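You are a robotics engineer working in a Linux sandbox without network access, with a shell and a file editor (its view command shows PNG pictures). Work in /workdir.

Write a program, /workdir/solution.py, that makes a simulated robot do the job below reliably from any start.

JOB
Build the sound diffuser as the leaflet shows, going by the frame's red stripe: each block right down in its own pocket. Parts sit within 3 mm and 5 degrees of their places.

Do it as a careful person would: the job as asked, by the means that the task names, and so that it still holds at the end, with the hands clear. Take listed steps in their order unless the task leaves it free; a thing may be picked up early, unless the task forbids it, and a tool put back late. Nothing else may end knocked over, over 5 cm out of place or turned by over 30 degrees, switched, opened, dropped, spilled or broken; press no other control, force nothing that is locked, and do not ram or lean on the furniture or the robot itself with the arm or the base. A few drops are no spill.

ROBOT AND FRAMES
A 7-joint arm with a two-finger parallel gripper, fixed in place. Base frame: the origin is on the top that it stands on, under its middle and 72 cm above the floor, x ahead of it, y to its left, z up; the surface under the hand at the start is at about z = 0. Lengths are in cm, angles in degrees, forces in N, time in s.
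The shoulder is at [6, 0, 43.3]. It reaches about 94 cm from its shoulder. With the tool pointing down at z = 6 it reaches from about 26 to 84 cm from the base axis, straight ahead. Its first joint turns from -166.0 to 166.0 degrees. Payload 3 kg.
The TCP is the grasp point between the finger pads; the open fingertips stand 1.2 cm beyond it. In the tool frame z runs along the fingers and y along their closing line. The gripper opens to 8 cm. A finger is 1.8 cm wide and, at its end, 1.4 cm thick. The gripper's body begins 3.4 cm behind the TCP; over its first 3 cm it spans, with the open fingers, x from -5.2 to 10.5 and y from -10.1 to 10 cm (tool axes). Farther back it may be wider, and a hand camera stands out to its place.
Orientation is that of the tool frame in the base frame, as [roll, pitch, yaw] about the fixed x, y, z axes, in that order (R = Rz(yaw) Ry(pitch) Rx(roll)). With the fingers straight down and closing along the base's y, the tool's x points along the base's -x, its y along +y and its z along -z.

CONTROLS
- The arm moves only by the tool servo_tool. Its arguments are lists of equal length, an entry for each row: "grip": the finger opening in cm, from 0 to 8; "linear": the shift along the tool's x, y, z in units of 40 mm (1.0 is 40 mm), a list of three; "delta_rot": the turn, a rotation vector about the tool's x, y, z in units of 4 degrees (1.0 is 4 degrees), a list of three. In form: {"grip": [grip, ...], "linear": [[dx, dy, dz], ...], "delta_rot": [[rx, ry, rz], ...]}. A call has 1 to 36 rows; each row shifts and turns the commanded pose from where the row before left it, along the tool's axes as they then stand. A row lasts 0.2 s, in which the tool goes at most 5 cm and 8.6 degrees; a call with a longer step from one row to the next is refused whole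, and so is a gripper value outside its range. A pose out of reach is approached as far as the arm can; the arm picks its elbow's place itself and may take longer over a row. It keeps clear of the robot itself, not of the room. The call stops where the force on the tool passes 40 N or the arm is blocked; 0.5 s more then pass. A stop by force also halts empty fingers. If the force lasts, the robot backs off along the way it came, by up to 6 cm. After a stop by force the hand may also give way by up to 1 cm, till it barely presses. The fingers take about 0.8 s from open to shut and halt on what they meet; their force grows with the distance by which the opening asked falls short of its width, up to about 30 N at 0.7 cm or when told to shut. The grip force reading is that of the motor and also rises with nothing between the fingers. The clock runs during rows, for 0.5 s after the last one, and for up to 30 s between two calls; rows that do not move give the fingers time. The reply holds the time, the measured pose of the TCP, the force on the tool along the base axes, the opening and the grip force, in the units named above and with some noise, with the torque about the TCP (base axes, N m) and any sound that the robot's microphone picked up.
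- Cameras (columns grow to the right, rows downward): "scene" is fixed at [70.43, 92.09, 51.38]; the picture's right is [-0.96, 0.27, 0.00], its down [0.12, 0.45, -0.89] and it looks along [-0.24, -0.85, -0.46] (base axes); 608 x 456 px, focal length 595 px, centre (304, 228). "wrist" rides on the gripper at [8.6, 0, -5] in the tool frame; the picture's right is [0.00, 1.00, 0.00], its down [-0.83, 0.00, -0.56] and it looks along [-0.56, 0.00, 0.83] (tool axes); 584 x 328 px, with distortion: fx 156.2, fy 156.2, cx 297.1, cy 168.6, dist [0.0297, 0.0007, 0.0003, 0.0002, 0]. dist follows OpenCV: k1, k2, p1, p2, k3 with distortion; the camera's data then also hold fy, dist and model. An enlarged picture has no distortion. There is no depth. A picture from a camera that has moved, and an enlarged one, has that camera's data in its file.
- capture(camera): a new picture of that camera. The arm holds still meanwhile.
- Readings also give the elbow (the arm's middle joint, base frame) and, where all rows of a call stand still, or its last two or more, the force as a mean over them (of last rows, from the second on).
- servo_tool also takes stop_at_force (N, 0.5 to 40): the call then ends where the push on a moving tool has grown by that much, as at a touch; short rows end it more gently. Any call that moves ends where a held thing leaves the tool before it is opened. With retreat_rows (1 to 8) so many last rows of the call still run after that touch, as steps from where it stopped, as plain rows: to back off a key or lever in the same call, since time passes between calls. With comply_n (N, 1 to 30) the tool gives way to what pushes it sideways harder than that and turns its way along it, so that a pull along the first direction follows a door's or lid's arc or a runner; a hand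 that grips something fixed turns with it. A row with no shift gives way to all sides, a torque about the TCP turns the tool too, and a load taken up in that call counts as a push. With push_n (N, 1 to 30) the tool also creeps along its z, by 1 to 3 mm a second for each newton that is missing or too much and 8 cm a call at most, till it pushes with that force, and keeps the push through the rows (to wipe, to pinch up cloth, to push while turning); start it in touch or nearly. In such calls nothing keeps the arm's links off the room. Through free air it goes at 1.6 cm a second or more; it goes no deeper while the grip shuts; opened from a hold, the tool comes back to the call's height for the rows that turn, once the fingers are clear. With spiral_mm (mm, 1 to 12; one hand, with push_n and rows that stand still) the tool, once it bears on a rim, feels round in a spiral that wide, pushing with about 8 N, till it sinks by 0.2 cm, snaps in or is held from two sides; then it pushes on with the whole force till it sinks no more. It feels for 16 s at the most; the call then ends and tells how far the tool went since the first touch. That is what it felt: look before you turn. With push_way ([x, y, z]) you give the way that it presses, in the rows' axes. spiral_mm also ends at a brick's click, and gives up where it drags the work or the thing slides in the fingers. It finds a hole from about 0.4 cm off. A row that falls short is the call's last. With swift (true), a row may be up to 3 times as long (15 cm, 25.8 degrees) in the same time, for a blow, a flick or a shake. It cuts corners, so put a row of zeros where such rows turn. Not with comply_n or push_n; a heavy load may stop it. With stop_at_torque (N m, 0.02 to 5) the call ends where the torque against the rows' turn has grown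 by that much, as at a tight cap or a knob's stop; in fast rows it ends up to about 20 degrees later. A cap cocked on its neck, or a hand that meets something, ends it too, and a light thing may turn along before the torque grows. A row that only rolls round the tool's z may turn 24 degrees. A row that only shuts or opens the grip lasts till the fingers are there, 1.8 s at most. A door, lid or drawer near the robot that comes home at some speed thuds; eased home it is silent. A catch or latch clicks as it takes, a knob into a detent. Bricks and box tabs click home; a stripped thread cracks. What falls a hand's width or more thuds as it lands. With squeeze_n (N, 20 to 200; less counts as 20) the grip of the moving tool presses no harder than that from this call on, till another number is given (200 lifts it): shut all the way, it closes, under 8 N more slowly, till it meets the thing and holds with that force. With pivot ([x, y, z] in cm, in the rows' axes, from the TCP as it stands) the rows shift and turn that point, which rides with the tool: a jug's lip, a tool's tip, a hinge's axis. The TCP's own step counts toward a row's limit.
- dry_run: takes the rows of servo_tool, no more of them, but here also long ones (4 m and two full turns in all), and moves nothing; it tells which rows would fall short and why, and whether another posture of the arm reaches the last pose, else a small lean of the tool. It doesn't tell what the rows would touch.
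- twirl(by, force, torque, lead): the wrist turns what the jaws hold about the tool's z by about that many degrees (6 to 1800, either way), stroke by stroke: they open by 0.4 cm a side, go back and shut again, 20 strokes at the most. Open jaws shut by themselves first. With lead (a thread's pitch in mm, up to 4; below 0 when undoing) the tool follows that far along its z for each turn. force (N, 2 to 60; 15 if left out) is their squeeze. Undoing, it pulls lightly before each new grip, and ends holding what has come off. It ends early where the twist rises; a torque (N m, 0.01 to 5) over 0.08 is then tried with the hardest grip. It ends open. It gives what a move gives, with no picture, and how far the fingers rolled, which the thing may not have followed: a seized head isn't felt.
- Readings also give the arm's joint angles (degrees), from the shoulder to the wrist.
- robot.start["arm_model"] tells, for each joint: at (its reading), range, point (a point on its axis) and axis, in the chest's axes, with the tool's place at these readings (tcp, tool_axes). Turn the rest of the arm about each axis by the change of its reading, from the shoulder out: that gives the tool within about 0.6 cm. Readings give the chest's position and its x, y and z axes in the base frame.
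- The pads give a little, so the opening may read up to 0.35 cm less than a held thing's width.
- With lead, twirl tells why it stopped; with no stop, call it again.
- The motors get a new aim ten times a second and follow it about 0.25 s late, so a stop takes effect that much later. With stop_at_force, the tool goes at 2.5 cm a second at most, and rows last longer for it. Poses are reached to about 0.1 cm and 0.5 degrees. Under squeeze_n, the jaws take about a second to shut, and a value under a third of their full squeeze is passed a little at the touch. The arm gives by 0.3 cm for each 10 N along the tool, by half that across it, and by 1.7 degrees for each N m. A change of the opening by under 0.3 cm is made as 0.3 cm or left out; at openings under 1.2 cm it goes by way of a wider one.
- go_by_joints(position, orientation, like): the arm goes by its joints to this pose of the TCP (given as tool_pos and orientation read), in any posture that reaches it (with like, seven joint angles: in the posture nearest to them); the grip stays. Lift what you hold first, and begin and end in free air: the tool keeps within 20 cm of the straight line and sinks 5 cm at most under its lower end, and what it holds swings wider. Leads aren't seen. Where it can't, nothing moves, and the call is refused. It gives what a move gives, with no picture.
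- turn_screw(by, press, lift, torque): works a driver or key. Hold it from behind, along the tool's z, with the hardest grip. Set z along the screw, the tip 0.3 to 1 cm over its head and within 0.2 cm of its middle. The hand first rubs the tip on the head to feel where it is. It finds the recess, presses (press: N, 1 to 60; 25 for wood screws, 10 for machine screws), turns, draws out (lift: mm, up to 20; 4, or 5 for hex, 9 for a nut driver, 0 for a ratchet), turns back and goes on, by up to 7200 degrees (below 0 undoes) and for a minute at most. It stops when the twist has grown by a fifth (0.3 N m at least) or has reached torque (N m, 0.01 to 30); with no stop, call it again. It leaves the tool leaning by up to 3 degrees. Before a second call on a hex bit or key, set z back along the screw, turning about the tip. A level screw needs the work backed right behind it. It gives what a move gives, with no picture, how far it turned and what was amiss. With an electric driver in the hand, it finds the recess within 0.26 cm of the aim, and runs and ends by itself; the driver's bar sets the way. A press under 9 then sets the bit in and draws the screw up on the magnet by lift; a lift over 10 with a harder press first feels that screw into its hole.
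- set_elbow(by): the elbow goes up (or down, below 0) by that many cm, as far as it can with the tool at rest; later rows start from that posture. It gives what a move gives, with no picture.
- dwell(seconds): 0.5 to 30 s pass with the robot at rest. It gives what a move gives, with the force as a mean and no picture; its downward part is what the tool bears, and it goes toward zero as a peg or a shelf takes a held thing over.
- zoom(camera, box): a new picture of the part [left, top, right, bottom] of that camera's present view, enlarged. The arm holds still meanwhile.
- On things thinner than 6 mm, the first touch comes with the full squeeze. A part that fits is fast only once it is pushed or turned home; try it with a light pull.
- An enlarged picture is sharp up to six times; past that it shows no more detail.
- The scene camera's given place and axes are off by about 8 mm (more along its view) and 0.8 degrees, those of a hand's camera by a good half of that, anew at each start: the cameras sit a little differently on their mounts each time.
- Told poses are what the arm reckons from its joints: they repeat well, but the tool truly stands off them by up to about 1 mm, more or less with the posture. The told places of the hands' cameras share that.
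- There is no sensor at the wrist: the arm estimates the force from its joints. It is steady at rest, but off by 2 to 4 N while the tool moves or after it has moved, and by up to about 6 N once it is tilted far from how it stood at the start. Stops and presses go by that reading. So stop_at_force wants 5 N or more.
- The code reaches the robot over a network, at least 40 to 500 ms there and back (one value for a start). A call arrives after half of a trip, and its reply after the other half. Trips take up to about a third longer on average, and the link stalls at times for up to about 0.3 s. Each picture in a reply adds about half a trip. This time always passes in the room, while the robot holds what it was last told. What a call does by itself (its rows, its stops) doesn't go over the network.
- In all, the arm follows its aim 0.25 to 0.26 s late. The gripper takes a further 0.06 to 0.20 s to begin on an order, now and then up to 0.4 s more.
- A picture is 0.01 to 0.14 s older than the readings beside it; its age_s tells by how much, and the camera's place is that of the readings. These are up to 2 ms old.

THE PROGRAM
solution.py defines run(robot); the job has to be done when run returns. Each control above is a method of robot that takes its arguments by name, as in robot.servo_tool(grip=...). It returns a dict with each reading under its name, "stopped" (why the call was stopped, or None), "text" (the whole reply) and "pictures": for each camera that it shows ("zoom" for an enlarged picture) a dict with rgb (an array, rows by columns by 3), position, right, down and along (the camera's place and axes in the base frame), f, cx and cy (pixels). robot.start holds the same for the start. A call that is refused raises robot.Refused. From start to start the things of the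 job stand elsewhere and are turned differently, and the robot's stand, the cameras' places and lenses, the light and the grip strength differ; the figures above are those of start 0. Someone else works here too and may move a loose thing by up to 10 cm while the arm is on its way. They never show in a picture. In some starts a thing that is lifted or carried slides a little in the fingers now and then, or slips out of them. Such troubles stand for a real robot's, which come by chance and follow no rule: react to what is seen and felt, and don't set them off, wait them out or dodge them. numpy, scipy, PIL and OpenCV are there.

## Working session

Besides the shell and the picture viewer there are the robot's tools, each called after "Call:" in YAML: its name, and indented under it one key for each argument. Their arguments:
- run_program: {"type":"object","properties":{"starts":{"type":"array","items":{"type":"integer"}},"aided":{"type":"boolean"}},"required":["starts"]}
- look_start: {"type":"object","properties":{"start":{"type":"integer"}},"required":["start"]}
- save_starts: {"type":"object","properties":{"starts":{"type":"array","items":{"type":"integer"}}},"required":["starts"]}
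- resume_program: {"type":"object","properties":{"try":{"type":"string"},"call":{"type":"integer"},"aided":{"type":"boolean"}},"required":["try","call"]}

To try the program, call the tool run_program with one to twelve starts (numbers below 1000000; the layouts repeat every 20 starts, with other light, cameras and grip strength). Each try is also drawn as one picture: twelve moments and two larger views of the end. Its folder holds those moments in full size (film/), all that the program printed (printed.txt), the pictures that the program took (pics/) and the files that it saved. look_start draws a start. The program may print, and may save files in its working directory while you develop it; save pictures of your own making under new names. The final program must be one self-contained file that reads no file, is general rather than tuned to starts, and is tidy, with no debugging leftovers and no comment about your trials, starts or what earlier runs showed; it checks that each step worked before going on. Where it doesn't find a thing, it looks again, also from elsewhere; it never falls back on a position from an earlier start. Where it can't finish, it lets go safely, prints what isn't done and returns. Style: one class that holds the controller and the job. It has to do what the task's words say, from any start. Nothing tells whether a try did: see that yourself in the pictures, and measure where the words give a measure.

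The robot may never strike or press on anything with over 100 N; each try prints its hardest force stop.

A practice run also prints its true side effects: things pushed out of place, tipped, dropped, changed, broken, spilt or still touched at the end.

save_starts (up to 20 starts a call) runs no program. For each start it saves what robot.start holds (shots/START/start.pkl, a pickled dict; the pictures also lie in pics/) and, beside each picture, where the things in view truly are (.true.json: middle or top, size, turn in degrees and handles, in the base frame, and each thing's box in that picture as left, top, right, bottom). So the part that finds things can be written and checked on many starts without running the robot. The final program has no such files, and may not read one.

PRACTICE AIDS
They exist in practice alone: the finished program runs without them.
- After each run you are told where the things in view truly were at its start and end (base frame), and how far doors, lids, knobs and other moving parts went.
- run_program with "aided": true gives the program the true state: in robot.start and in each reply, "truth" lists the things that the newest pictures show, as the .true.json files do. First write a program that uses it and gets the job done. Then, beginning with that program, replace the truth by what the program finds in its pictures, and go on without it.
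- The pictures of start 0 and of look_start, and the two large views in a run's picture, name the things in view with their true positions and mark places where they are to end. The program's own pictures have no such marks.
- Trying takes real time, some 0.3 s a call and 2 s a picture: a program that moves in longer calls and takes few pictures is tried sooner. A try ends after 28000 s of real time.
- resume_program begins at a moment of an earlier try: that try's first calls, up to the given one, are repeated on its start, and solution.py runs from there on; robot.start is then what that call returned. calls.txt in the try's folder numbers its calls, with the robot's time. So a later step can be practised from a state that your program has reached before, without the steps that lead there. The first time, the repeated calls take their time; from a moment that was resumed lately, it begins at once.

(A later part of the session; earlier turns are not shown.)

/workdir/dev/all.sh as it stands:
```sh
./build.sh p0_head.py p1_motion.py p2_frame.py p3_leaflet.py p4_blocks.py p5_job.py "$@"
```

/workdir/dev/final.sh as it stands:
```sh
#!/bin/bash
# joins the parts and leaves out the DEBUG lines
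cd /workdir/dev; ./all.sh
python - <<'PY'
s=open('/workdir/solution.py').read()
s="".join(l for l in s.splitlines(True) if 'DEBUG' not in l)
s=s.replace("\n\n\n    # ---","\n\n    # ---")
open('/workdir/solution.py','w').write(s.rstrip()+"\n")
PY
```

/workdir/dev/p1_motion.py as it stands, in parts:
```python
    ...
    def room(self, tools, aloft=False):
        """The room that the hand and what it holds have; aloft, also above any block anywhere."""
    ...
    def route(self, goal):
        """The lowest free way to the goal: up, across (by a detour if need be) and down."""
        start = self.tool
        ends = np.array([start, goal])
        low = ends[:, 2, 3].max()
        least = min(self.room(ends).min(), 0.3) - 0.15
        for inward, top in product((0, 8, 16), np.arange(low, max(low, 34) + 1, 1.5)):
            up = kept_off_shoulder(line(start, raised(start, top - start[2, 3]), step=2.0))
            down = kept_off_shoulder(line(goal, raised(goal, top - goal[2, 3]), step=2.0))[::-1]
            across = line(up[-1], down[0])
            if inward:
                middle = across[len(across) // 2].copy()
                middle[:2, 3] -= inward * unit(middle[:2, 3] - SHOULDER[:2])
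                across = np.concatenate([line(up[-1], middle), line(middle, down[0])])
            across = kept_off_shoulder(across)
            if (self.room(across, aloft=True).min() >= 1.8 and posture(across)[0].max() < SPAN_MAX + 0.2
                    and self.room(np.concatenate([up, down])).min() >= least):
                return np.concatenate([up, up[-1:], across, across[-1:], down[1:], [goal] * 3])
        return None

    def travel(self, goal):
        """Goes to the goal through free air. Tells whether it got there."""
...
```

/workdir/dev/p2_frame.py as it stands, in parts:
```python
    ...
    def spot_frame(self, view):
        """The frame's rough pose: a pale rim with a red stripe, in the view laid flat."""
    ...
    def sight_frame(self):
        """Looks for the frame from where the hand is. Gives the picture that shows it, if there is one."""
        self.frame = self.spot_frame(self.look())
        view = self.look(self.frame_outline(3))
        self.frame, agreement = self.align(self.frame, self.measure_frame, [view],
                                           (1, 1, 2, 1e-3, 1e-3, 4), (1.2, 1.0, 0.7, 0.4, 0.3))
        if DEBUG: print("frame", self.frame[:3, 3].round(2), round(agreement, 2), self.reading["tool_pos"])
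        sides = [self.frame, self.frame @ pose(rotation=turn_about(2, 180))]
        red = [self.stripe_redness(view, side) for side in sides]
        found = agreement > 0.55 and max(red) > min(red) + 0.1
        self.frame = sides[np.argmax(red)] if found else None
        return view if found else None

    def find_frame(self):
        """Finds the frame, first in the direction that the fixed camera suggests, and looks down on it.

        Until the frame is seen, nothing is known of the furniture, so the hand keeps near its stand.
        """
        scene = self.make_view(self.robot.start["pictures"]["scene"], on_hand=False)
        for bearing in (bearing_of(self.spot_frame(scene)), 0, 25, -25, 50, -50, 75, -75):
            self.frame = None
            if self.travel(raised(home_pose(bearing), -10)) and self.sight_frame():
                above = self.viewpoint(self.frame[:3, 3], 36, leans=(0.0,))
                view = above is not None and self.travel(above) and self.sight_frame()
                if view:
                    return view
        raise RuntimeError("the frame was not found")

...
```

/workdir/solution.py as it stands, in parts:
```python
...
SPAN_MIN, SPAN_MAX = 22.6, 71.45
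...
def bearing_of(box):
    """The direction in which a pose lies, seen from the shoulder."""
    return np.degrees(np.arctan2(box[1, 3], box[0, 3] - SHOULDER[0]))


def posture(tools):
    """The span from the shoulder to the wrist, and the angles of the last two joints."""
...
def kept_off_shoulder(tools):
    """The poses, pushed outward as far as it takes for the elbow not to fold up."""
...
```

```bash
cd /workdir/dev; python - <<'E'
import re
s=open('p1_motion.py').read()
old="""            across = kept_off_shoulder(across)
            if (self.room(across, aloft=True).min() >= 1.8 and posture(across)[0].max() < SPAN_MAX + 0.2
                    and self.room(np.concatenate([up, down])).min() >= least):
                return np.concatenate([up, up[-1:], across, across[-1:], down[1:], [goal] * 3])
"""
new="""            across = kept_off_shoulder(across)
            way = np.concatenate([up, up[-1:], across, across[-1:], down[1:], [goal] * 3])
            if (self.room(across, aloft=True).min() >= 1.8 and posture(across)[0].max() < SPAN_MAX + 0.2
                    and self.room(np.concatenate([up, down])).min() >= least
                    and norm(np.diff(way[:, :3, 3], axis=0), axis=1).max() < 4.9):
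                return way
"""
assert old in s
open('p1_motion.py','w').write(s.replace(old,new))
s=open('p2_frame.py').read()
old="for bearing in (bearing_of(self.spot_frame(scene)), 0, 25, -25, 50, -50, 75, -75):"
new="for bearing in (np.clip(bearing_of(self.spot_frame(scene)), -50, 50), 0, 25, 50, -25, -50):"
assert old in s
s=s.replace(old,new)
old="found = agreement > 0.55 and"
assert old in s
s=s.replace(old,"found = agreement > 0.65 and")
open('p2_frame.py','w').write(s)
E
./all.sh rec.py; cd ..; python -c "import ast;ast.parse(open('solution.py').read())"; tail -5 solution.py; cat dev/lint.py; grep -h "^frame " runs/0[12]*/debug.txt 2>/dev/null | awk -F']' '{print $2}' | awk '{print $1}' | sort -n | head -20
```

```text
        pickle.dump((robot.start, rec.log), open("log.pkl", "wb"))
        sys.stdout.close()
        sys.stdout = keep
        lines = open("debug.txt").read().splitlines()
        print(sum(" move " in l for l in lines), "moves,", sum("left the tool" in l for l in lines), "slips,", sum("  insert" in l for l in lines), "inserts;", lines[-1][:300])
import ast,collections,builtins
src=open('/workdir/solution.py').read(); t=ast.parse(src)
loads=collections.Counter(n.id for n in ast.walk(t) if isinstance(n,ast.Name) and isinstance(n.ctx,ast.Load))
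attrs=collections.Counter(n.attr for n in ast.walk(t) if isinstance(n,ast.Attribute) and isinstance(n.ctx,ast.Load))
top=set()
for n in t.body:
    if isinstance(n,(ast.Import,ast.ImportFrom)): names=[(a.asname or a.name).split('.')[0] for a in n.names]
    elif isinstance(n,(ast.FunctionDef,ast.ClassDef)): names=[n.name]
    elif isinstance(n,ast.Assign): names=[m.id for x in n.targets for m in ast.walk(x) if isinstance(m,ast.Name)]
    else: names=[]
    top|=set(names)
    for x in names:
        if not loads[x]: print('unused top',x)
for n in ast.walk(t):
    if isinstance(n,ast.ClassDef):
        for f in n.body:
            if isinstance(f,ast.FunctionDef) and not attrs[f.name] and f.name!='__init__': print('unused method',f.name)
    if isinstance(n,ast.FunctionDef):
        st={m.id for m in ast.walk(n) if isinstance(m,ast.Name) and isinstance(m.ctx,ast.Store)}|{a.arg for a in n.args.args}
        ld={m.id for m in ast.walk(n) if isinstance(m,ast.Name) and isinstance(m.ctx,ast.Load)}
        inner={m.name for m in ast.walk(n) if isinstance(m,ast.FunctionDef)}|{a.arg for m in ast.walk(n) if isinstance(m,(ast.FunctionDef,ast.Lambda)) for a in m.args.args+[x for x in (m.args.vararg,m.args.kwarg) if x]}|{m.name for m in ast.walk(n) if isinstance(m,ast.ExceptHandler)}
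        for x in st-ld-{'_','self'}: print('unused local',n.name,x)
        for x in st&top: print('shadows',n.name,x)
        for x in ld-st-top-inner-set(dir(builtins)): print('undefined?',n.name,x)
        if not ast.get_docstring(n) and n.end_lineno-n.lineno>3: print('no doc',n.name)
for n in ast.walk(t):
    if isinstance(n,ast.Attribute) and isinstance(n.ctx,ast.Store) and not attrs[n.attr]: print('unused attr',n.attr)
for i,l in enumerate(src.splitlines(),1):
    if len(l)>110 or l!=l.rstrip(): print(i,len(l),l)
0.8
0.81
0.85
0.86
0.87
0.89
0.89
0.92
0.94
0.95
0.95
0.95
0.96
0.96
0.96
0.96
0.96
0.97
0.98
0.98
```

Call:
run_program:
  starts: [123,130,126,138,49,18]

```text
start 123: the program ran to its end; ended at 868 s after 404 calls; force stops 0; side effects: none; picture: runs/032_start123/film.png
truly, at the start (base frame, cm): teal diffuser block middle [79.3, 22.5, 4.5], turned -140.0 degrees; cream diffuser block middle [44.3, -3.0, 2.5], turned -133.0 degrees; brown diffuser block middle [69.7, 32.1, 5.5], turned -137.0 degrees; orange diffuser block middle [79.3, 32.1, 3.5], turned -130.0 degrees; teal diffuser block middle [69.7, 41.7, 4.5], turned -134.0 degrees; orange diffuser block middle [34.6, -3.0, 3.5], turned -138.0 degrees; brown diffuser block middle [39.6, -10.9, 5.5], turned 94.0 degrees; teal diffuser block middle [44.3, 6.6, 4.5], turned -135.0 degrees; cream diffuser block middle [34.6, 6.6, 2.5], turned -139.0 degrees; brown diffuser block middle [74.5, 46.5, 5.5], turned -132.0 degrees; cream diffuser block middle [74.5, 36.9, 2.5], turned -136.0 degrees; teal diffuser block middle [49.1, 1.8, 4.5], turned -140.0 degrees; cream diffuser block middle [39.5, 11.5, 2.5], turned -133.0 degrees; orange diffuser block middle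 [29.8, 1.8, 3.5], turned -137.0 degrees; cream diffuser block middle [74.5, 27.3, 2.5], turned -130.0 degrees; orange diffuser block middle [64.9, 36.9, 3.5], turned -134.0 degrees
truly, at the end (base frame, cm): teal diffuser block middle [66.9, 20.7, 5.4], turned -135.0 degrees; cream diffuser block middle [64.0, 17.9, 3.4], turned -135.0 degrees; brown diffuser block middle [52.7, 23.6, 6.4], turned -135.0 degrees; orange diffuser block middle [55.5, 26.3, 4.4], turned -135.0 degrees; teal diffuser block middle [55.5, 20.7, 5.4], turned -135.0 degrees; orange diffuser block middle [64.0, 23.6, 4.4], turned -135.0 degrees; brown diffuser block middle [61.2, 26.3, 6.4], turned 135.0 degrees; teal diffuser block middle [55.5, 9.4, 5.4], turned -135.0 degrees; cream diffuser block middle [52.7, 17.9, 3.4], turned -135.0 degrees; brown diffuser block middle [61.2, 15.0, 6.4], turned -135.0 degrees; cream diffuser block middle [52.7, 12.2, 3.4], turned 135.0 degrees; teal diffuser block middle [55.5, 15.2, 5.4], turned -135.0 degrees; cream diffuser block middle [58.4, 23.5, 3.4], turned -135.0 degrees; orange diffuser block middle [49.9, 15.1, 4.4], turned -135.0 degrees; cream diffuser block middle [58.4, 29.2, 3.4], turned -45.0 degrees; orange diffuser block middle [49.9, 20.7, 4.4], turned -135.0 degrees
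27 moves, 0 slips, 19 inserts; The diffuser is built.

start 130: the program ran to its end; ended at 963 s after 410 calls; force stops 0; side effects: none; picture: runs/032_start130/film.png
truly, at the start (base frame, cm): teal diffuser block middle [79.3, 22.5, 4.5], turned -140.0 degrees; cream diffuser block middle [44.3, -3.0, 2.5], turned -133.0 degrees; brown diffuser block middle [69.7, 32.1, 5.5], turned -137.0 degrees; orange diffuser block middle [79.3, 32.1, 3.5], turned -130.0 degrees; teal diffuser block middle [69.7, 41.7, 4.5], turned -134.0 degrees; orange diffuser block middle [34.6, -3.0, 3.5], turned -138.0 degrees; brown diffuser block middle [39.5, -7.8, 5.5], turned -131.0 degrees; teal diffuser block middle [44.3, 6.6, 4.5], turned -135.0 degrees; cream diffuser block middle [34.6, 6.6, 2.5], turned -139.0 degrees; brown diffuser block middle [74.5, 46.5, 5.5], turned -132.0 degrees; cream diffuser block middle [74.5, 36.9, 2.5], turned -136.0 degrees; teal diffuser block middle [49.1, 1.8, 4.5], turned -140.0 degrees; cream diffuser block middle [39.5, 11.5, 2.5], turned -133.0 degrees; orange diffuser block middle [28.2, 3.6, 3.5], turned -66.0 degrees; cream diffuser block middle [74.5, 27.3, 2.5], turned -130.0 degrees; orange diffuser block middle [64.9, 36.9, 3.5], turned -134.0 degrees
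truly, at the end (base frame, cm): teal diffuser block middle [66.9, 20.9, 5.4], turned -135.0 degrees; cream diffuser block middle [58.4, 29.4, 3.4], turned -135.0 degrees; brown diffuser block middle [52.7, 23.6, 6.4], turned -134.0 degrees; orange diffuser block middle [55.5, 26.5, 4.4], turned -135.0 degrees; teal diffuser block middle [55.5, 20.8, 5.4], turned -135.0 degrees; orange diffuser block middle [64.0, 23.7, 4.4], turned -135.0 degrees; brown diffuser block middle [61.2, 15.3, 6.4], turned -135.0 degrees; teal diffuser block middle [55.5, 9.5, 5.4], turned -134.0 degrees; cream diffuser block middle [64.0, 18.1, 3.4], turned -134.0 degrees; brown diffuser block middle [61.2, 20.9, 6.4], turned 135.0 degrees; cream diffuser block middle [52.7, 12.4, 3.4], turned 136.0 degrees; teal diffuser block middle [55.6, 15.2, 5.4], turned -135.0 degrees; cream diffuser block middle [58.3, 23.7, 3.4], turned -134.0 degrees; orange diffuser block middle [49.9, 15.1, 4.4], turned -45.0 degrees; cream diffuser block middle [52.7, 18.0, 3.4], turned -135.0 degrees; orange diffuser block middle [49.9, 20.8, 4.4], turned -136.0 degrees
27 moves, 0 slips, 19 inserts; The diffuser is built.

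start 126: the program ran to its end; ended at 852 s after 397 calls; force stops 0; side effects: none; picture: runs/032_start126/film.png
truly, at the start (base frame, cm): teal diffuser block middle [79.3, 22.5, 4.5], turned -140.0 degrees; cream diffuser block middle [44.3, -3.0, 2.5], turned -133.0 degrees; brown diffuser block middle [69.7, 32.1, 5.5], turned -137.0 degrees; orange diffuser block middle [79.3, 32.1, 3.5], turned -130.0 degrees; teal diffuser block middle [69.7, 41.7, 4.5], turned -134.0 degrees; orange diffuser block middle [34.6, -3.0, 3.5], turned -138.0 degrees; brown diffuser block middle [40.1, -13.4, 5.5], turned -88.0 degrees; teal diffuser block middle [44.3, 6.6, 4.5], turned -135.0 degrees; cream diffuser block middle [34.6, 6.6, 2.5], turned -139.0 degrees; brown diffuser block middle [74.5, 46.5, 5.5], turned -132.0 degrees; cream diffuser block middle [74.5, 36.9, 2.5], turned -136.0 degrees; teal diffuser block middle [49.1, 1.8, 4.5], turned -140.0 degrees; cream diffuser block middle [39.5, 11.5, 2.5], turned -133.0 degrees; orange diffuser block middle [29.8, 1.8, 3.5], turned -137.0 degrees; cream diffuser block middle [74.5, 27.3, 2.5], turned -130.0 degrees; orange diffuser block middle [64.9, 36.9, 3.5], turned -134.0 degrees
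truly, at the end (base frame, cm): teal diffuser block middle [66.8, 20.8, 5.4], turned -135.0 degrees; cream diffuser block middle [52.7, 12.3, 3.4], turned -135.0 degrees; brown diffuser block middle [52.7, 23.6, 6.4], turned -135.0 degrees; orange diffuser block middle [55.5, 26.5, 4.4], turned -135.0 degrees; teal diffuser block middle [55.5, 20.8, 5.4], turned -135.0 degrees; orange diffuser block middle [64.0, 23.7, 4.4], turned -135.0 degrees; brown diffuser block middle [61.2, 20.8, 6.4], turned -45.0 degrees; teal diffuser block middle [55.5, 9.5, 5.4], turned -135.0 degrees; cream diffuser block middle [52.7, 18.0, 3.4], turned -135.0 degrees; brown diffuser block middle [61.2, 26.5, 6.4], turned -135.0 degrees; cream diffuser block middle [58.4, 29.3, 3.4], turned -135.0 degrees; teal diffuser block middle [55.6, 15.2, 5.4], turned -135.0 degrees; cream diffuser block middle [58.4, 23.6, 3.4], turned -135.0 degrees; orange diffuser block middle [49.8, 15.2, 4.4], turned -136.0 degrees; cream diffuser block middle [64.0, 17.9, 3.4], turned -135.0 degrees; orange diffuser block middle [49.9, 20.8, 4.4], turned -135.0 degrees
27 moves, 0 slips, 19 inserts; The diffuser is built.

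start 138: the program ran to its end; ended at 996 s after 459 calls; force stops 0; side effects: none; picture: runs/032_start138/film.png
truly, at the start (base frame, cm): teal diffuser block middle [79.3, 22.5, 4.5], turned -140.0 degrees; cream diffuser block middle [44.3, -3.0, 2.5], turned -133.0 degrees; brown diffuser block middle [69.7, 32.1, 5.5], turned -137.0 degrees; orange diffuser block middle [79.3, 32.1, 3.5], turned -130.0 degrees; teal diffuser block middle [70.1, 42.9, 4.5], turned 91.0 degrees; orange diffuser block middle [34.6, -3.0, 3.5], turned -138.0 degrees; brown diffuser block middle [33.5, -23.0, 2.2], turned 145.0 degrees; teal diffuser block middle [44.3, 6.6, 4.5], turned -135.0 degrees; cream diffuser block middle [34.6, 6.6, 2.5], turned -139.0 degrees; brown diffuser block middle [74.5, 46.5, 5.5], turned -132.0 degrees; cream diffuser block middle [74.5, 36.9, 2.5], turned -136.0 degrees; teal diffuser block middle [51.6, -0.3, 4.5], turned -61.0 degrees; cream diffuser block middle [39.5, 11.5, 2.5], turned -133.0 degrees; orange diffuser block middle [29.8, 1.8, 3.5], turned -137.0 degrees; cream diffuser block middle [74.5, 27.3, 2.5], turned -130.0 degrees; orange diffuser block middle [64.9, 36.9, 3.5], turned -134.0 degrees
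truly, at the end (base frame, cm): teal diffuser block middle [66.8, 20.8, 5.4], turned 45.0 degrees; cream diffuser block middle [64.0, 18.0, 3.4], turned -135.0 degrees; brown diffuser block middle [52.7, 23.6, 6.4], turned -135.0 degrees; orange diffuser block middle [55.5, 26.4, 4.4], turned -135.0 degrees; teal diffuser block middle [55.5, 20.8, 5.4], turned 45.0 degrees; orange diffuser block middle [64.0, 23.7, 4.4], turned -135.0 degrees; brown diffuser block middle [61.1, 26.5, 6.4], turned 135.0 degrees; teal diffuser block middle [55.5, 15.2, 5.4], turned -135.0 degrees; cream diffuser block middle [52.7, 18.0, 3.4], turned -135.0 degrees; brown diffuser block middle [61.1, 20.8, 6.4], turned 135.0 degrees; cream diffuser block middle [52.6, 12.3, 3.4], turned 135.0 degrees; teal diffuser block middle [55.5, 9.5, 5.4], turned -45.0 degrees; cream diffuser block middle [58.4, 23.7, 3.4], turned -135.0 degrees; orange diffuser block middle [49.8, 15.1, 4.4], turned -135.0 degrees; cream diffuser block middle [58.4, 29.3, 3.4], turned -45.0 degrees; orange diffuser block middle [49.9, 20.9, 4.4], turned -135.0 degrees
30 moves, 1 slips, 19 inserts; The diffuser is built.

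start 49: the program ran to its end; ended at 827 s after 392 calls; force stops 0; side effects: none; picture: runs/032_start49/film.png
truly, at the start (base frame, cm): teal diffuser block middle [75.8, 18.9, 4.5], turned -140.0 degrees; cream diffuser block middle [40.7, -6.5, 2.5], turned -133.0 degrees; brown diffuser block middle [66.2, 28.6, 5.5], turned -137.0 degrees; orange diffuser block middle [75.8, 28.6, 3.5], turned -130.0 degrees; teal diffuser block middle [66.2, 38.2, 4.5], turned -134.0 degrees; orange diffuser block middle [31.1, -6.5, 3.5], turned -138.0 degrees; brown diffuser block middle [34.9, -13.6, 5.5], turned 112.0 degrees; teal diffuser block middle [40.7, 3.1, 4.5], turned -135.0 degrees; cream diffuser block middle [31.1, 3.1, 2.5], turned -139.0 degrees; brown diffuser block middle [71.0, 43.0, 5.5], turned -132.0 degrees; cream diffuser block middle [71.0, 33.4, 2.5], turned -136.0 degrees; teal diffuser block middle [45.5, -1.7, 4.5], turned -140.0 degrees; cream diffuser block middle [35.9, 7.9, 2.5], turned -133.0 degrees; orange diffuser block middle [26.3, -1.7, 3.5], turned -137.0 degrees; cream diffuser block middle [71.0, 23.8, 2.5], turned -130.0 degrees; orange diffuser block middle [61.4, 33.4, 3.5], turned -134.0 degrees
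truly, at the end (base frame, cm): teal diffuser block middle [52.0, 6.0, 5.4], turned -135.0 degrees; cream diffuser block middle [49.2, 8.8, 3.4], turned -135.0 degrees; brown diffuser block middle [49.2, 20.1, 6.4], turned -135.0 degrees; orange diffuser block middle [60.5, 20.1, 4.4], turned -135.0 degrees; teal diffuser block middle [52.0, 17.3, 5.4], turned -135.0 degrees; orange diffuser block middle [52.0, 22.9, 4.4], turned -45.0 degrees; brown diffuser block middle [57.6, 17.3, 6.4], turned 135.0 degrees; teal diffuser block middle [52.0, 11.6, 5.4], turned -135.0 degrees; cream diffuser block middle [49.2, 14.4, 3.4], turned -135.0 degrees; brown diffuser block middle [57.7, 23.0, 6.4], turned -135.0 degrees; cream diffuser block middle [54.9, 25.8, 3.4], turned -135.0 degrees; teal diffuser block middle [63.3, 17.3, 5.4], turned -135.0 degrees; cream diffuser block middle [60.5, 14.5, 3.4], turned -135.0 degrees; orange diffuser block middle [46.4, 11.6, 4.4], turned -135.0 degrees; cream diffuser block middle [54.8, 20.2, 3.4], turned -135.0 degrees; orange diffuser block middle [54.9, 8.8, 4.4], turned -135.0 degrees
26 moves, 0 slips, 19 inserts; The diffuser is built.

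start 18: the program ran to its end; ended at 1119 s after 437 calls; force stops 0; side effects: none; picture: runs/032_start18/film.png
truly, at the start (base frame, cm): teal diffuser block middle [79.3, 22.5, 4.5], turned -140.0 degrees; cream diffuser block middle [44.3, -3.0, 2.5], turned -133.0 degrees; brown diffuser block middle [69.7, 32.1, 5.5], turned -137.0 degrees; orange diffuser block middle [79.3, 32.1, 3.5], turned -130.0 degrees; teal diffuser block middle [70.1, 42.9, 4.5], turned 91.0 degrees; orange diffuser block middle [34.6, -3.0, 3.5], turned -138.0 degrees; brown diffuser block middle [33.5, -23.0, 2.2], turned 145.0 degrees; teal diffuser block middle [44.3, 6.6, 4.5], turned -135.0 degrees; cream diffuser block middle [34.6, 6.6, 2.5], turned -139.0 degrees; brown diffuser block middle [74.5, 46.5, 5.5], turned -132.0 degrees; cream diffuser block middle [74.5, 36.9, 2.5], turned -136.0 degrees; teal diffuser block middle [51.6, -0.3, 4.5], turned -61.0 degrees; cream diffuser block middle [39.5, 11.5, 2.5], turned -133.0 degrees; orange diffuser block middle [29.8, 1.8, 3.5], turned -137.0 degrees; cream diffuser block middle [74.5, 27.3, 2.5], turned -130.0 degrees; orange diffuser block middle [64.9, 36.9, 3.5], turned -134.0 degrees
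truly, at the end (base frame, cm): teal diffuser block middle [55.4, 9.5, 5.4], turned -135.0 degrees; cream diffuser block middle [63.9, 18.0, 3.4], turned -135.0 degrees; brown diffuser block middle [52.6, 23.6, 6.4], turned -134.0 degrees; orange diffuser block middle [55.4, 26.5, 4.4], turned -134.0 degrees; teal diffuser block middle [55.4, 15.1, 5.4], turned 45.0 degrees; orange diffuser block middle [63.8, 23.7, 4.4], turned -135.0 degrees; brown diffuser block middle [61.0, 20.8, 6.4], turned 135.0 degrees; teal diffuser block middle [55.4, 20.8, 5.4], turned -135.0 degrees; cream diffuser block middle [52.6, 18.0, 3.4], turned -134.0 degrees; brown diffuser block middle [61.1, 15.2, 6.4], turned 136.0 degrees; cream diffuser block middle [52.6, 12.4, 3.4], turned 135.0 degrees; teal diffuser block middle [66.8, 20.9, 5.4], turned -45.0 degrees; cream diffuser block middle [58.2, 23.7, 3.4], turned -135.0 degrees; orange diffuser block middle [49.8, 15.1, 4.4], turned -135.0 degrees; cream diffuser block middle [58.2, 29.4, 3.4], turned -135.0 degrees; orange diffuser block middle [49.8, 20.8, 4.4], turned -135.0 degrees
28 moves, 0 slips, 19 inserts; The diffuser is built.
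```

```bash
cd /workdir; for d in runs/032_*; do echo == $d; grep -B1 -E "^  (push|spiral)" $d/debug.txt | cut -c1-170; grep -E "^  frame" $d/debug.txt | sed -n '1p;$p'; grep -E "gone|from above|!!|no room" $d/debug.txt | cut -c1-200; done
```

```text
== runs/032_start123
  insert [0.01 0.02 0.83] [1.1, 1.1, 2.7] [-0.06, 0.1, 0.1] True
  push [-0.01  0.02  0.75] [-0.04 -0.01 -0.75] [-0.9, 1.8, 7.9] None
  !! 142 servo_tool stopped in row 10: it sank and bears again, or is held from two sides; the commanded pose is now the measured one [] [58.38, 29.39, 4.36] [4.8, 53.5, 
  spiral [-0.05 -0.04  0.08] [-0.01  0.06 -0.08] [0.5, 0.0, 2.9] stopped in row 10: it sank and bears again, or is held from two sides; the commanded pose is now the meas
--
  insert [0.03 0.05 0.78] [1.0, 1.6, 0.8] [-0.08, 0.25, 0.05] True
  push [0.02 0.04 0.75] [-0.02 -0.04 -0.75] [-3.6, 3.0, 10.6] None
  !! 195 servo_tool stopped in row 10: it sank and bears again, or is held from two sides; the commanded pose is now the measured one [] [49.89, 20.93, 5.25] [26.6, 38.7,
  spiral [-0.13  0.07 -0.04] [-0.14  0.04  0.04] [1.7, 1.7, 2.1] stopped in row 10: it sank and bears again, or is held from two sides; the commanded pose is now the meas
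--
  insert [ 0.03 -0.04  0.58] [1.4, 1.4, 0.9] [-0.32, 0.1, 0.01] True
  push [ 0.05 -0.01 -0.09] [-0.04  0.03  0.09] [-1.2, -0.2, 9.6] None
  frame [56.84 19.47] -134.99 0.92
  frame [56.92 19.33] -135.24 0.95
  !! 142 servo_tool stopped in row 10: it sank and bears again, or is held from two sides; the commanded pose is now the measured one [] [58.38, 29.39, 4.36] [4.8, 53.5, 22.3, 106.5, -36.9, 27.8, -82.
  !! 195 servo_tool stopped in row 10: it sank and bears again, or is held from two sides; the commanded pose is now the measured one [] [49.89, 20.93, 5.25] [26.6, 38.7, -0.3, 133.1, 5.7, 8.1, -114.8
== runs/032_start126
  insert [0.1  0.02 0.68] [-0.4, -0.3, 1.9] [0.06, -0.15, 0.09] True
  push [0.09 0.02 0.02] [-0.07 -0.05 -0.03] [-2.8, -1.0, 11.3] None
  frame [56.85 19.41] -135.16 0.95
  frame [56.83 19.4 ] -135.08 1.0
== runs/032_start130
  insert [ 0.09 -0.    0.68] [-0.7, 0.8, 1.2] [-0.07, -0.08, -0.14] True
  push [ 0.1   0.08 -0.03] [-0.02  0.12  0.03] [-2.4, -1.8, 9.5] None
--
  insert [0.04 0.04 0.74] [0.4, 0.9, 1.1] [-0.11, 0.08, -0.01] True
  push [ 0.02  0.04 -0.  ] [-0.02 -0.05  0.  ] [-2.9, 0.4, 9.1] None
  frame [56.99 19.34] -134.95 0.84
  frame [57.06 19.3 ] -134.76 0.93
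  from above cream (0, 1) 0.94 [ 0.07 -0.   -0.55]
== runs/032_start138
  frame [56.76 19.4 ] -134.81 0.97
  frame [56.75 19.39] -134.83 0.97
  !! 283 servo_tool stopped in row 8: the held thing left the tool; the commanded pose is now the measured one [] [43.39, 41.36, 17.54] [59.6, 26.8, -11.0, 125.0, 10.5, 29.1, -4.4]
== runs/032_start18
  insert [ 0.04 -0.01  0.72] [0.0, 0.2, 0.6] [0.07, -0.12, -0.18] True
  push [0.06 0.02 0.01] [-0.06 -0.03 -0.01] [-1.0, -0.2, 11.8] None
  frame [56.83 19.45] -134.73 0.93
  frame [56.68 19.47] -134.42 1.0
== runs/032_start49
  insert [0.   0.   0.68] [0.4, 0.3, 0.6] [-0.01, 0.21, 0.14] True
  push [ 0.01  0.03 -0.04] [-0.01 -0.03  0.04] [-2.8, -2.0, 9.8] None
  frame [53.45 15.91] -134.87 0.9
  frame [53.5  15.87] -134.82 0.91
```

View /workdir/runs/032_start123/film.png

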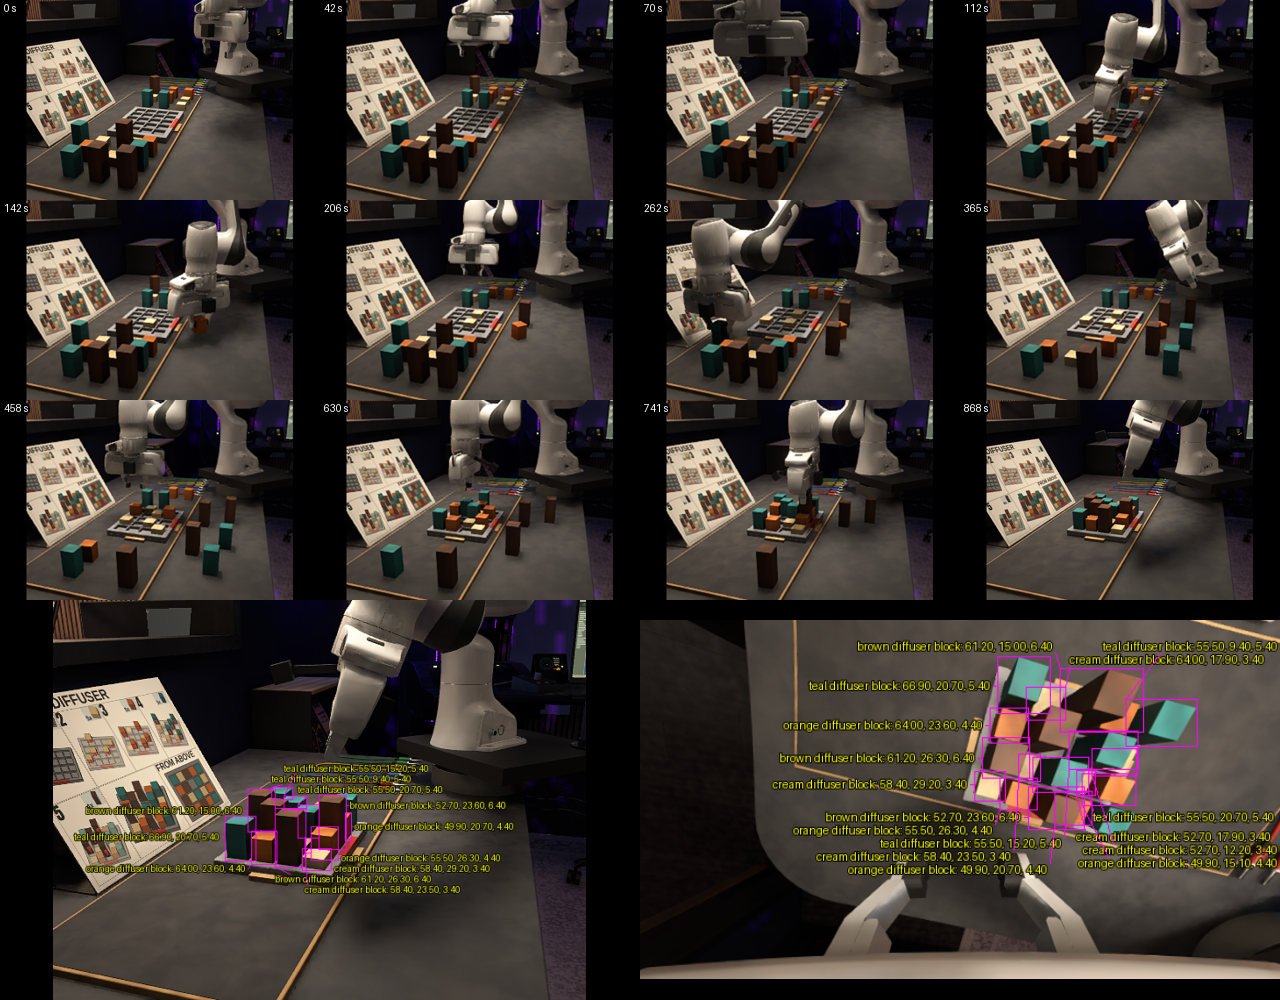

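```bash
cd /workdir/dev; ./final.sh; python lint.py; cp ../solution.py final_v3.py; md5sum ../solution.py; wc -l ../solution.py; grep -n -i -E "debug|open\(|pickle|truth|start [0-9]|print\(" ../solution.py; diff final_v2.py final_v3.py
```

```text
unused top run
no doc __init__
undefined? feel_to force
undefined? feel_to step
undefined? colours paper
undefined? colours to_picture
undefined? colours rgb
undefined? measure self
undefined? measure block
undefined? measure things
no doc measure
f46305c72b87bf3989341b1642bd7dc2  ../solution.py
1570 ../solution.py
1558:            print("The diffuser is built.")
1566:            print(f"Not finished: {trouble}. Not in place: {'; '.join(empty) or 'all blocks'}.")
163a164,168
> def home_pose(bearing):
>     """The hand high up and near the arm's stand, in a plain posture."""
>     return hand_pose(SHOULDER + turn_about(2, bearing) @ (42, 0, 0), bearing + 180)
> 
> 
408c413
<         home = hand_pose(SHOULDER + turn_about(2, bearing) @ (42, 0, 0), bearing + 180)
---
>         home = home_pose(bearing)
487a493
>             way = np.concatenate([up, up[-1:], across, across[-1:], down[1:], [goal] * 3])
489,490c495,497
<                     and self.room(np.concatenate([up, down])).min() >= least):
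<                 return np.concatenate([up, up[-1:], across, across[-1:], down[1:], [goal] * 3])
---
>                     and self.room(np.concatenate([up, down])).min() >= least
>                     and norm(np.diff(way[:, :3, 3], axis=0), axis=1).max() < 4.9):
>                 return way
568c575,576
<     def viewpoint(self, spot, height, earlier=(), headings=np.arange(0, 360, 30.0), leans=(-20.0, 0.0, 20.0)):
---
>     def viewpoint(self, spot, height, earlier=(), headings=np.arange(0, 360, 30.0), leans=(-20.0, 0.0, 20.0),
>                   slants=(0.25, 0.5, 0.75)):
570,571c578,579
<         ring = [(radius * np.cos(angle), radius * np.sin(angle), 1)
<                 for radius in (0.25, 0.5, 0.75) for angle in np.arange(12) * np.pi / 6]
---
>         ring = [(slant * np.cos(angle), slant * np.sin(angle), 1)
>                 for slant in slants for angle in np.arange(12) * np.pi / 6]
677a686
>         within_reach = norm(ground[..., :2], axis=-1) < 80
689c698
<             score = contrast(red, stripe, beyond.max(-1) < 2) ** 2
---
>             score = contrast(red, stripe, beyond.max(-1) < 2) ** 2 * within_reach
704a714,725
>     def sight_frame(self):
>         """Looks for the frame from where the hand is. Gives the picture that shows it, if there is one."""
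>         self.frame = self.spot_frame(self.look())
>         view = self.look(self.frame_outline(3))
>         self.frame, agreement = self.align(self.frame, self.measure_frame, [view],
>                                            (1, 1, 2, 1e-3, 1e-3, 4), (1.2, 1.0, 0.7, 0.4, 0.3))
>         sides = [self.frame, self.frame @ pose(rotation=turn_about(2, 180))]
>         red = [self.stripe_redness(view, side) for side in sides]
>         found = agreement > 0.65 and max(red) > min(red) + 0.1
>         self.frame = sides[np.argmax(red)] if found else None
>         return view if found else None
> 
706c727,730
<         """Finds the frame with the hand's camera, first where the fixed camera suggests it."""
---
>         """Finds the frame, first in the direction that the fixed camera suggests, and looks down on it.
> 
>         Until the frame is seen, nothing is known of the furniture, so the hand keeps near its stand.
>         """
708,722c732
<         spots = [self.spot_frame(scene)[:3, 3]]
<         spots += [(50 * np.cos(a), 50 * np.sin(a), 0) for a in np.radians([0, 35, -35, 70, -70])]
<         for spot in spots:
<             above = self.viewpoint(np.array(spot), 36, leans=(0.0,))
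<             if above is None or not self.travel(above):
<                 continue
<             self.frame = self.spot_frame(self.look())
<             view = self.look(self.frame_outline(3))
<             self.frame, agreement = self.align(self.frame, self.measure_frame, [view],
<                                                (1, 1, 2, 1e-3, 1e-3, 4), (1.2, 1.0, 0.7, 0.4, 0.3))
<             sides = [self.frame, self.frame @ pose(rotation=turn_about(2, 180))]
<             red = [self.stripe_redness(view, side) for side in sides]
<             if agreement > 0.55 and max(red) > min(red) + 0.1:
<                 self.frame = sides[np.argmax(red)]
<                 return view
---
>         for bearing in (np.clip(bearing_of(self.spot_frame(scene)), -50, 50), 0, 25, 50, -25, -50):
723a734,738
>             if self.travel(raised(home_pose(bearing), -10)) and self.sight_frame():
>                 above = self.viewpoint(self.frame[:3, 3], 36, leans=(0.0,))
>                 view = above is not None and self.travel(above) and self.sight_frame()
>                 if view:
>                     return view
1064a1080,1090
>     def seen_from_above(self, block):
>         """Whether a seated block is seen in its place from straight above, where no neighbour hides it."""
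>         seat = block.pose
>         tool = self.viewpoint(seat[:3, 3] - (0, 0, block.half[2]), 25, slants=(0.1,))
>         if tool is None or not self.travel(tool):
>             return False
>         view = self.look(place(seat, box_corners(block.half + 3)))
>         agreement = self.refine(block, [view], loose=0.15)
>         shift, block.pose = norm((block.pose - seat)[:2, 3]), seat
>         return agreement > 0.78 and shift < 0.25 and self.is_there(block, [view]) is not False
> 
1070c1096
<             if self.is_there(block, clear) is False:
---
>             if self.is_there(block, clear) is False and not (block.pocket and self.seen_from_above(block)):
1399,1400c1425,1428
<             if self.holding() and 0.25 < self.tool[2, 3] - goal[2, 3] < FRAME_TOP + 0.4:
<                 self.follow([self.tool] * 10, push_n=10, push_way=self.downward(), spiral_mm=3)
---
>             # A plain push goes first, as a spiral inside the pocket would drag the frame along.
>             for search in ({}, {"spiral_mm": 3}):
>                 if self.holding() and 0.25 < self.tool[2, 3] - goal[2, 3] < FRAME_TOP + 0.4:
>                     self.follow([self.tool] * 10, push_n=10, push_way=self.downward(), **search)
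```

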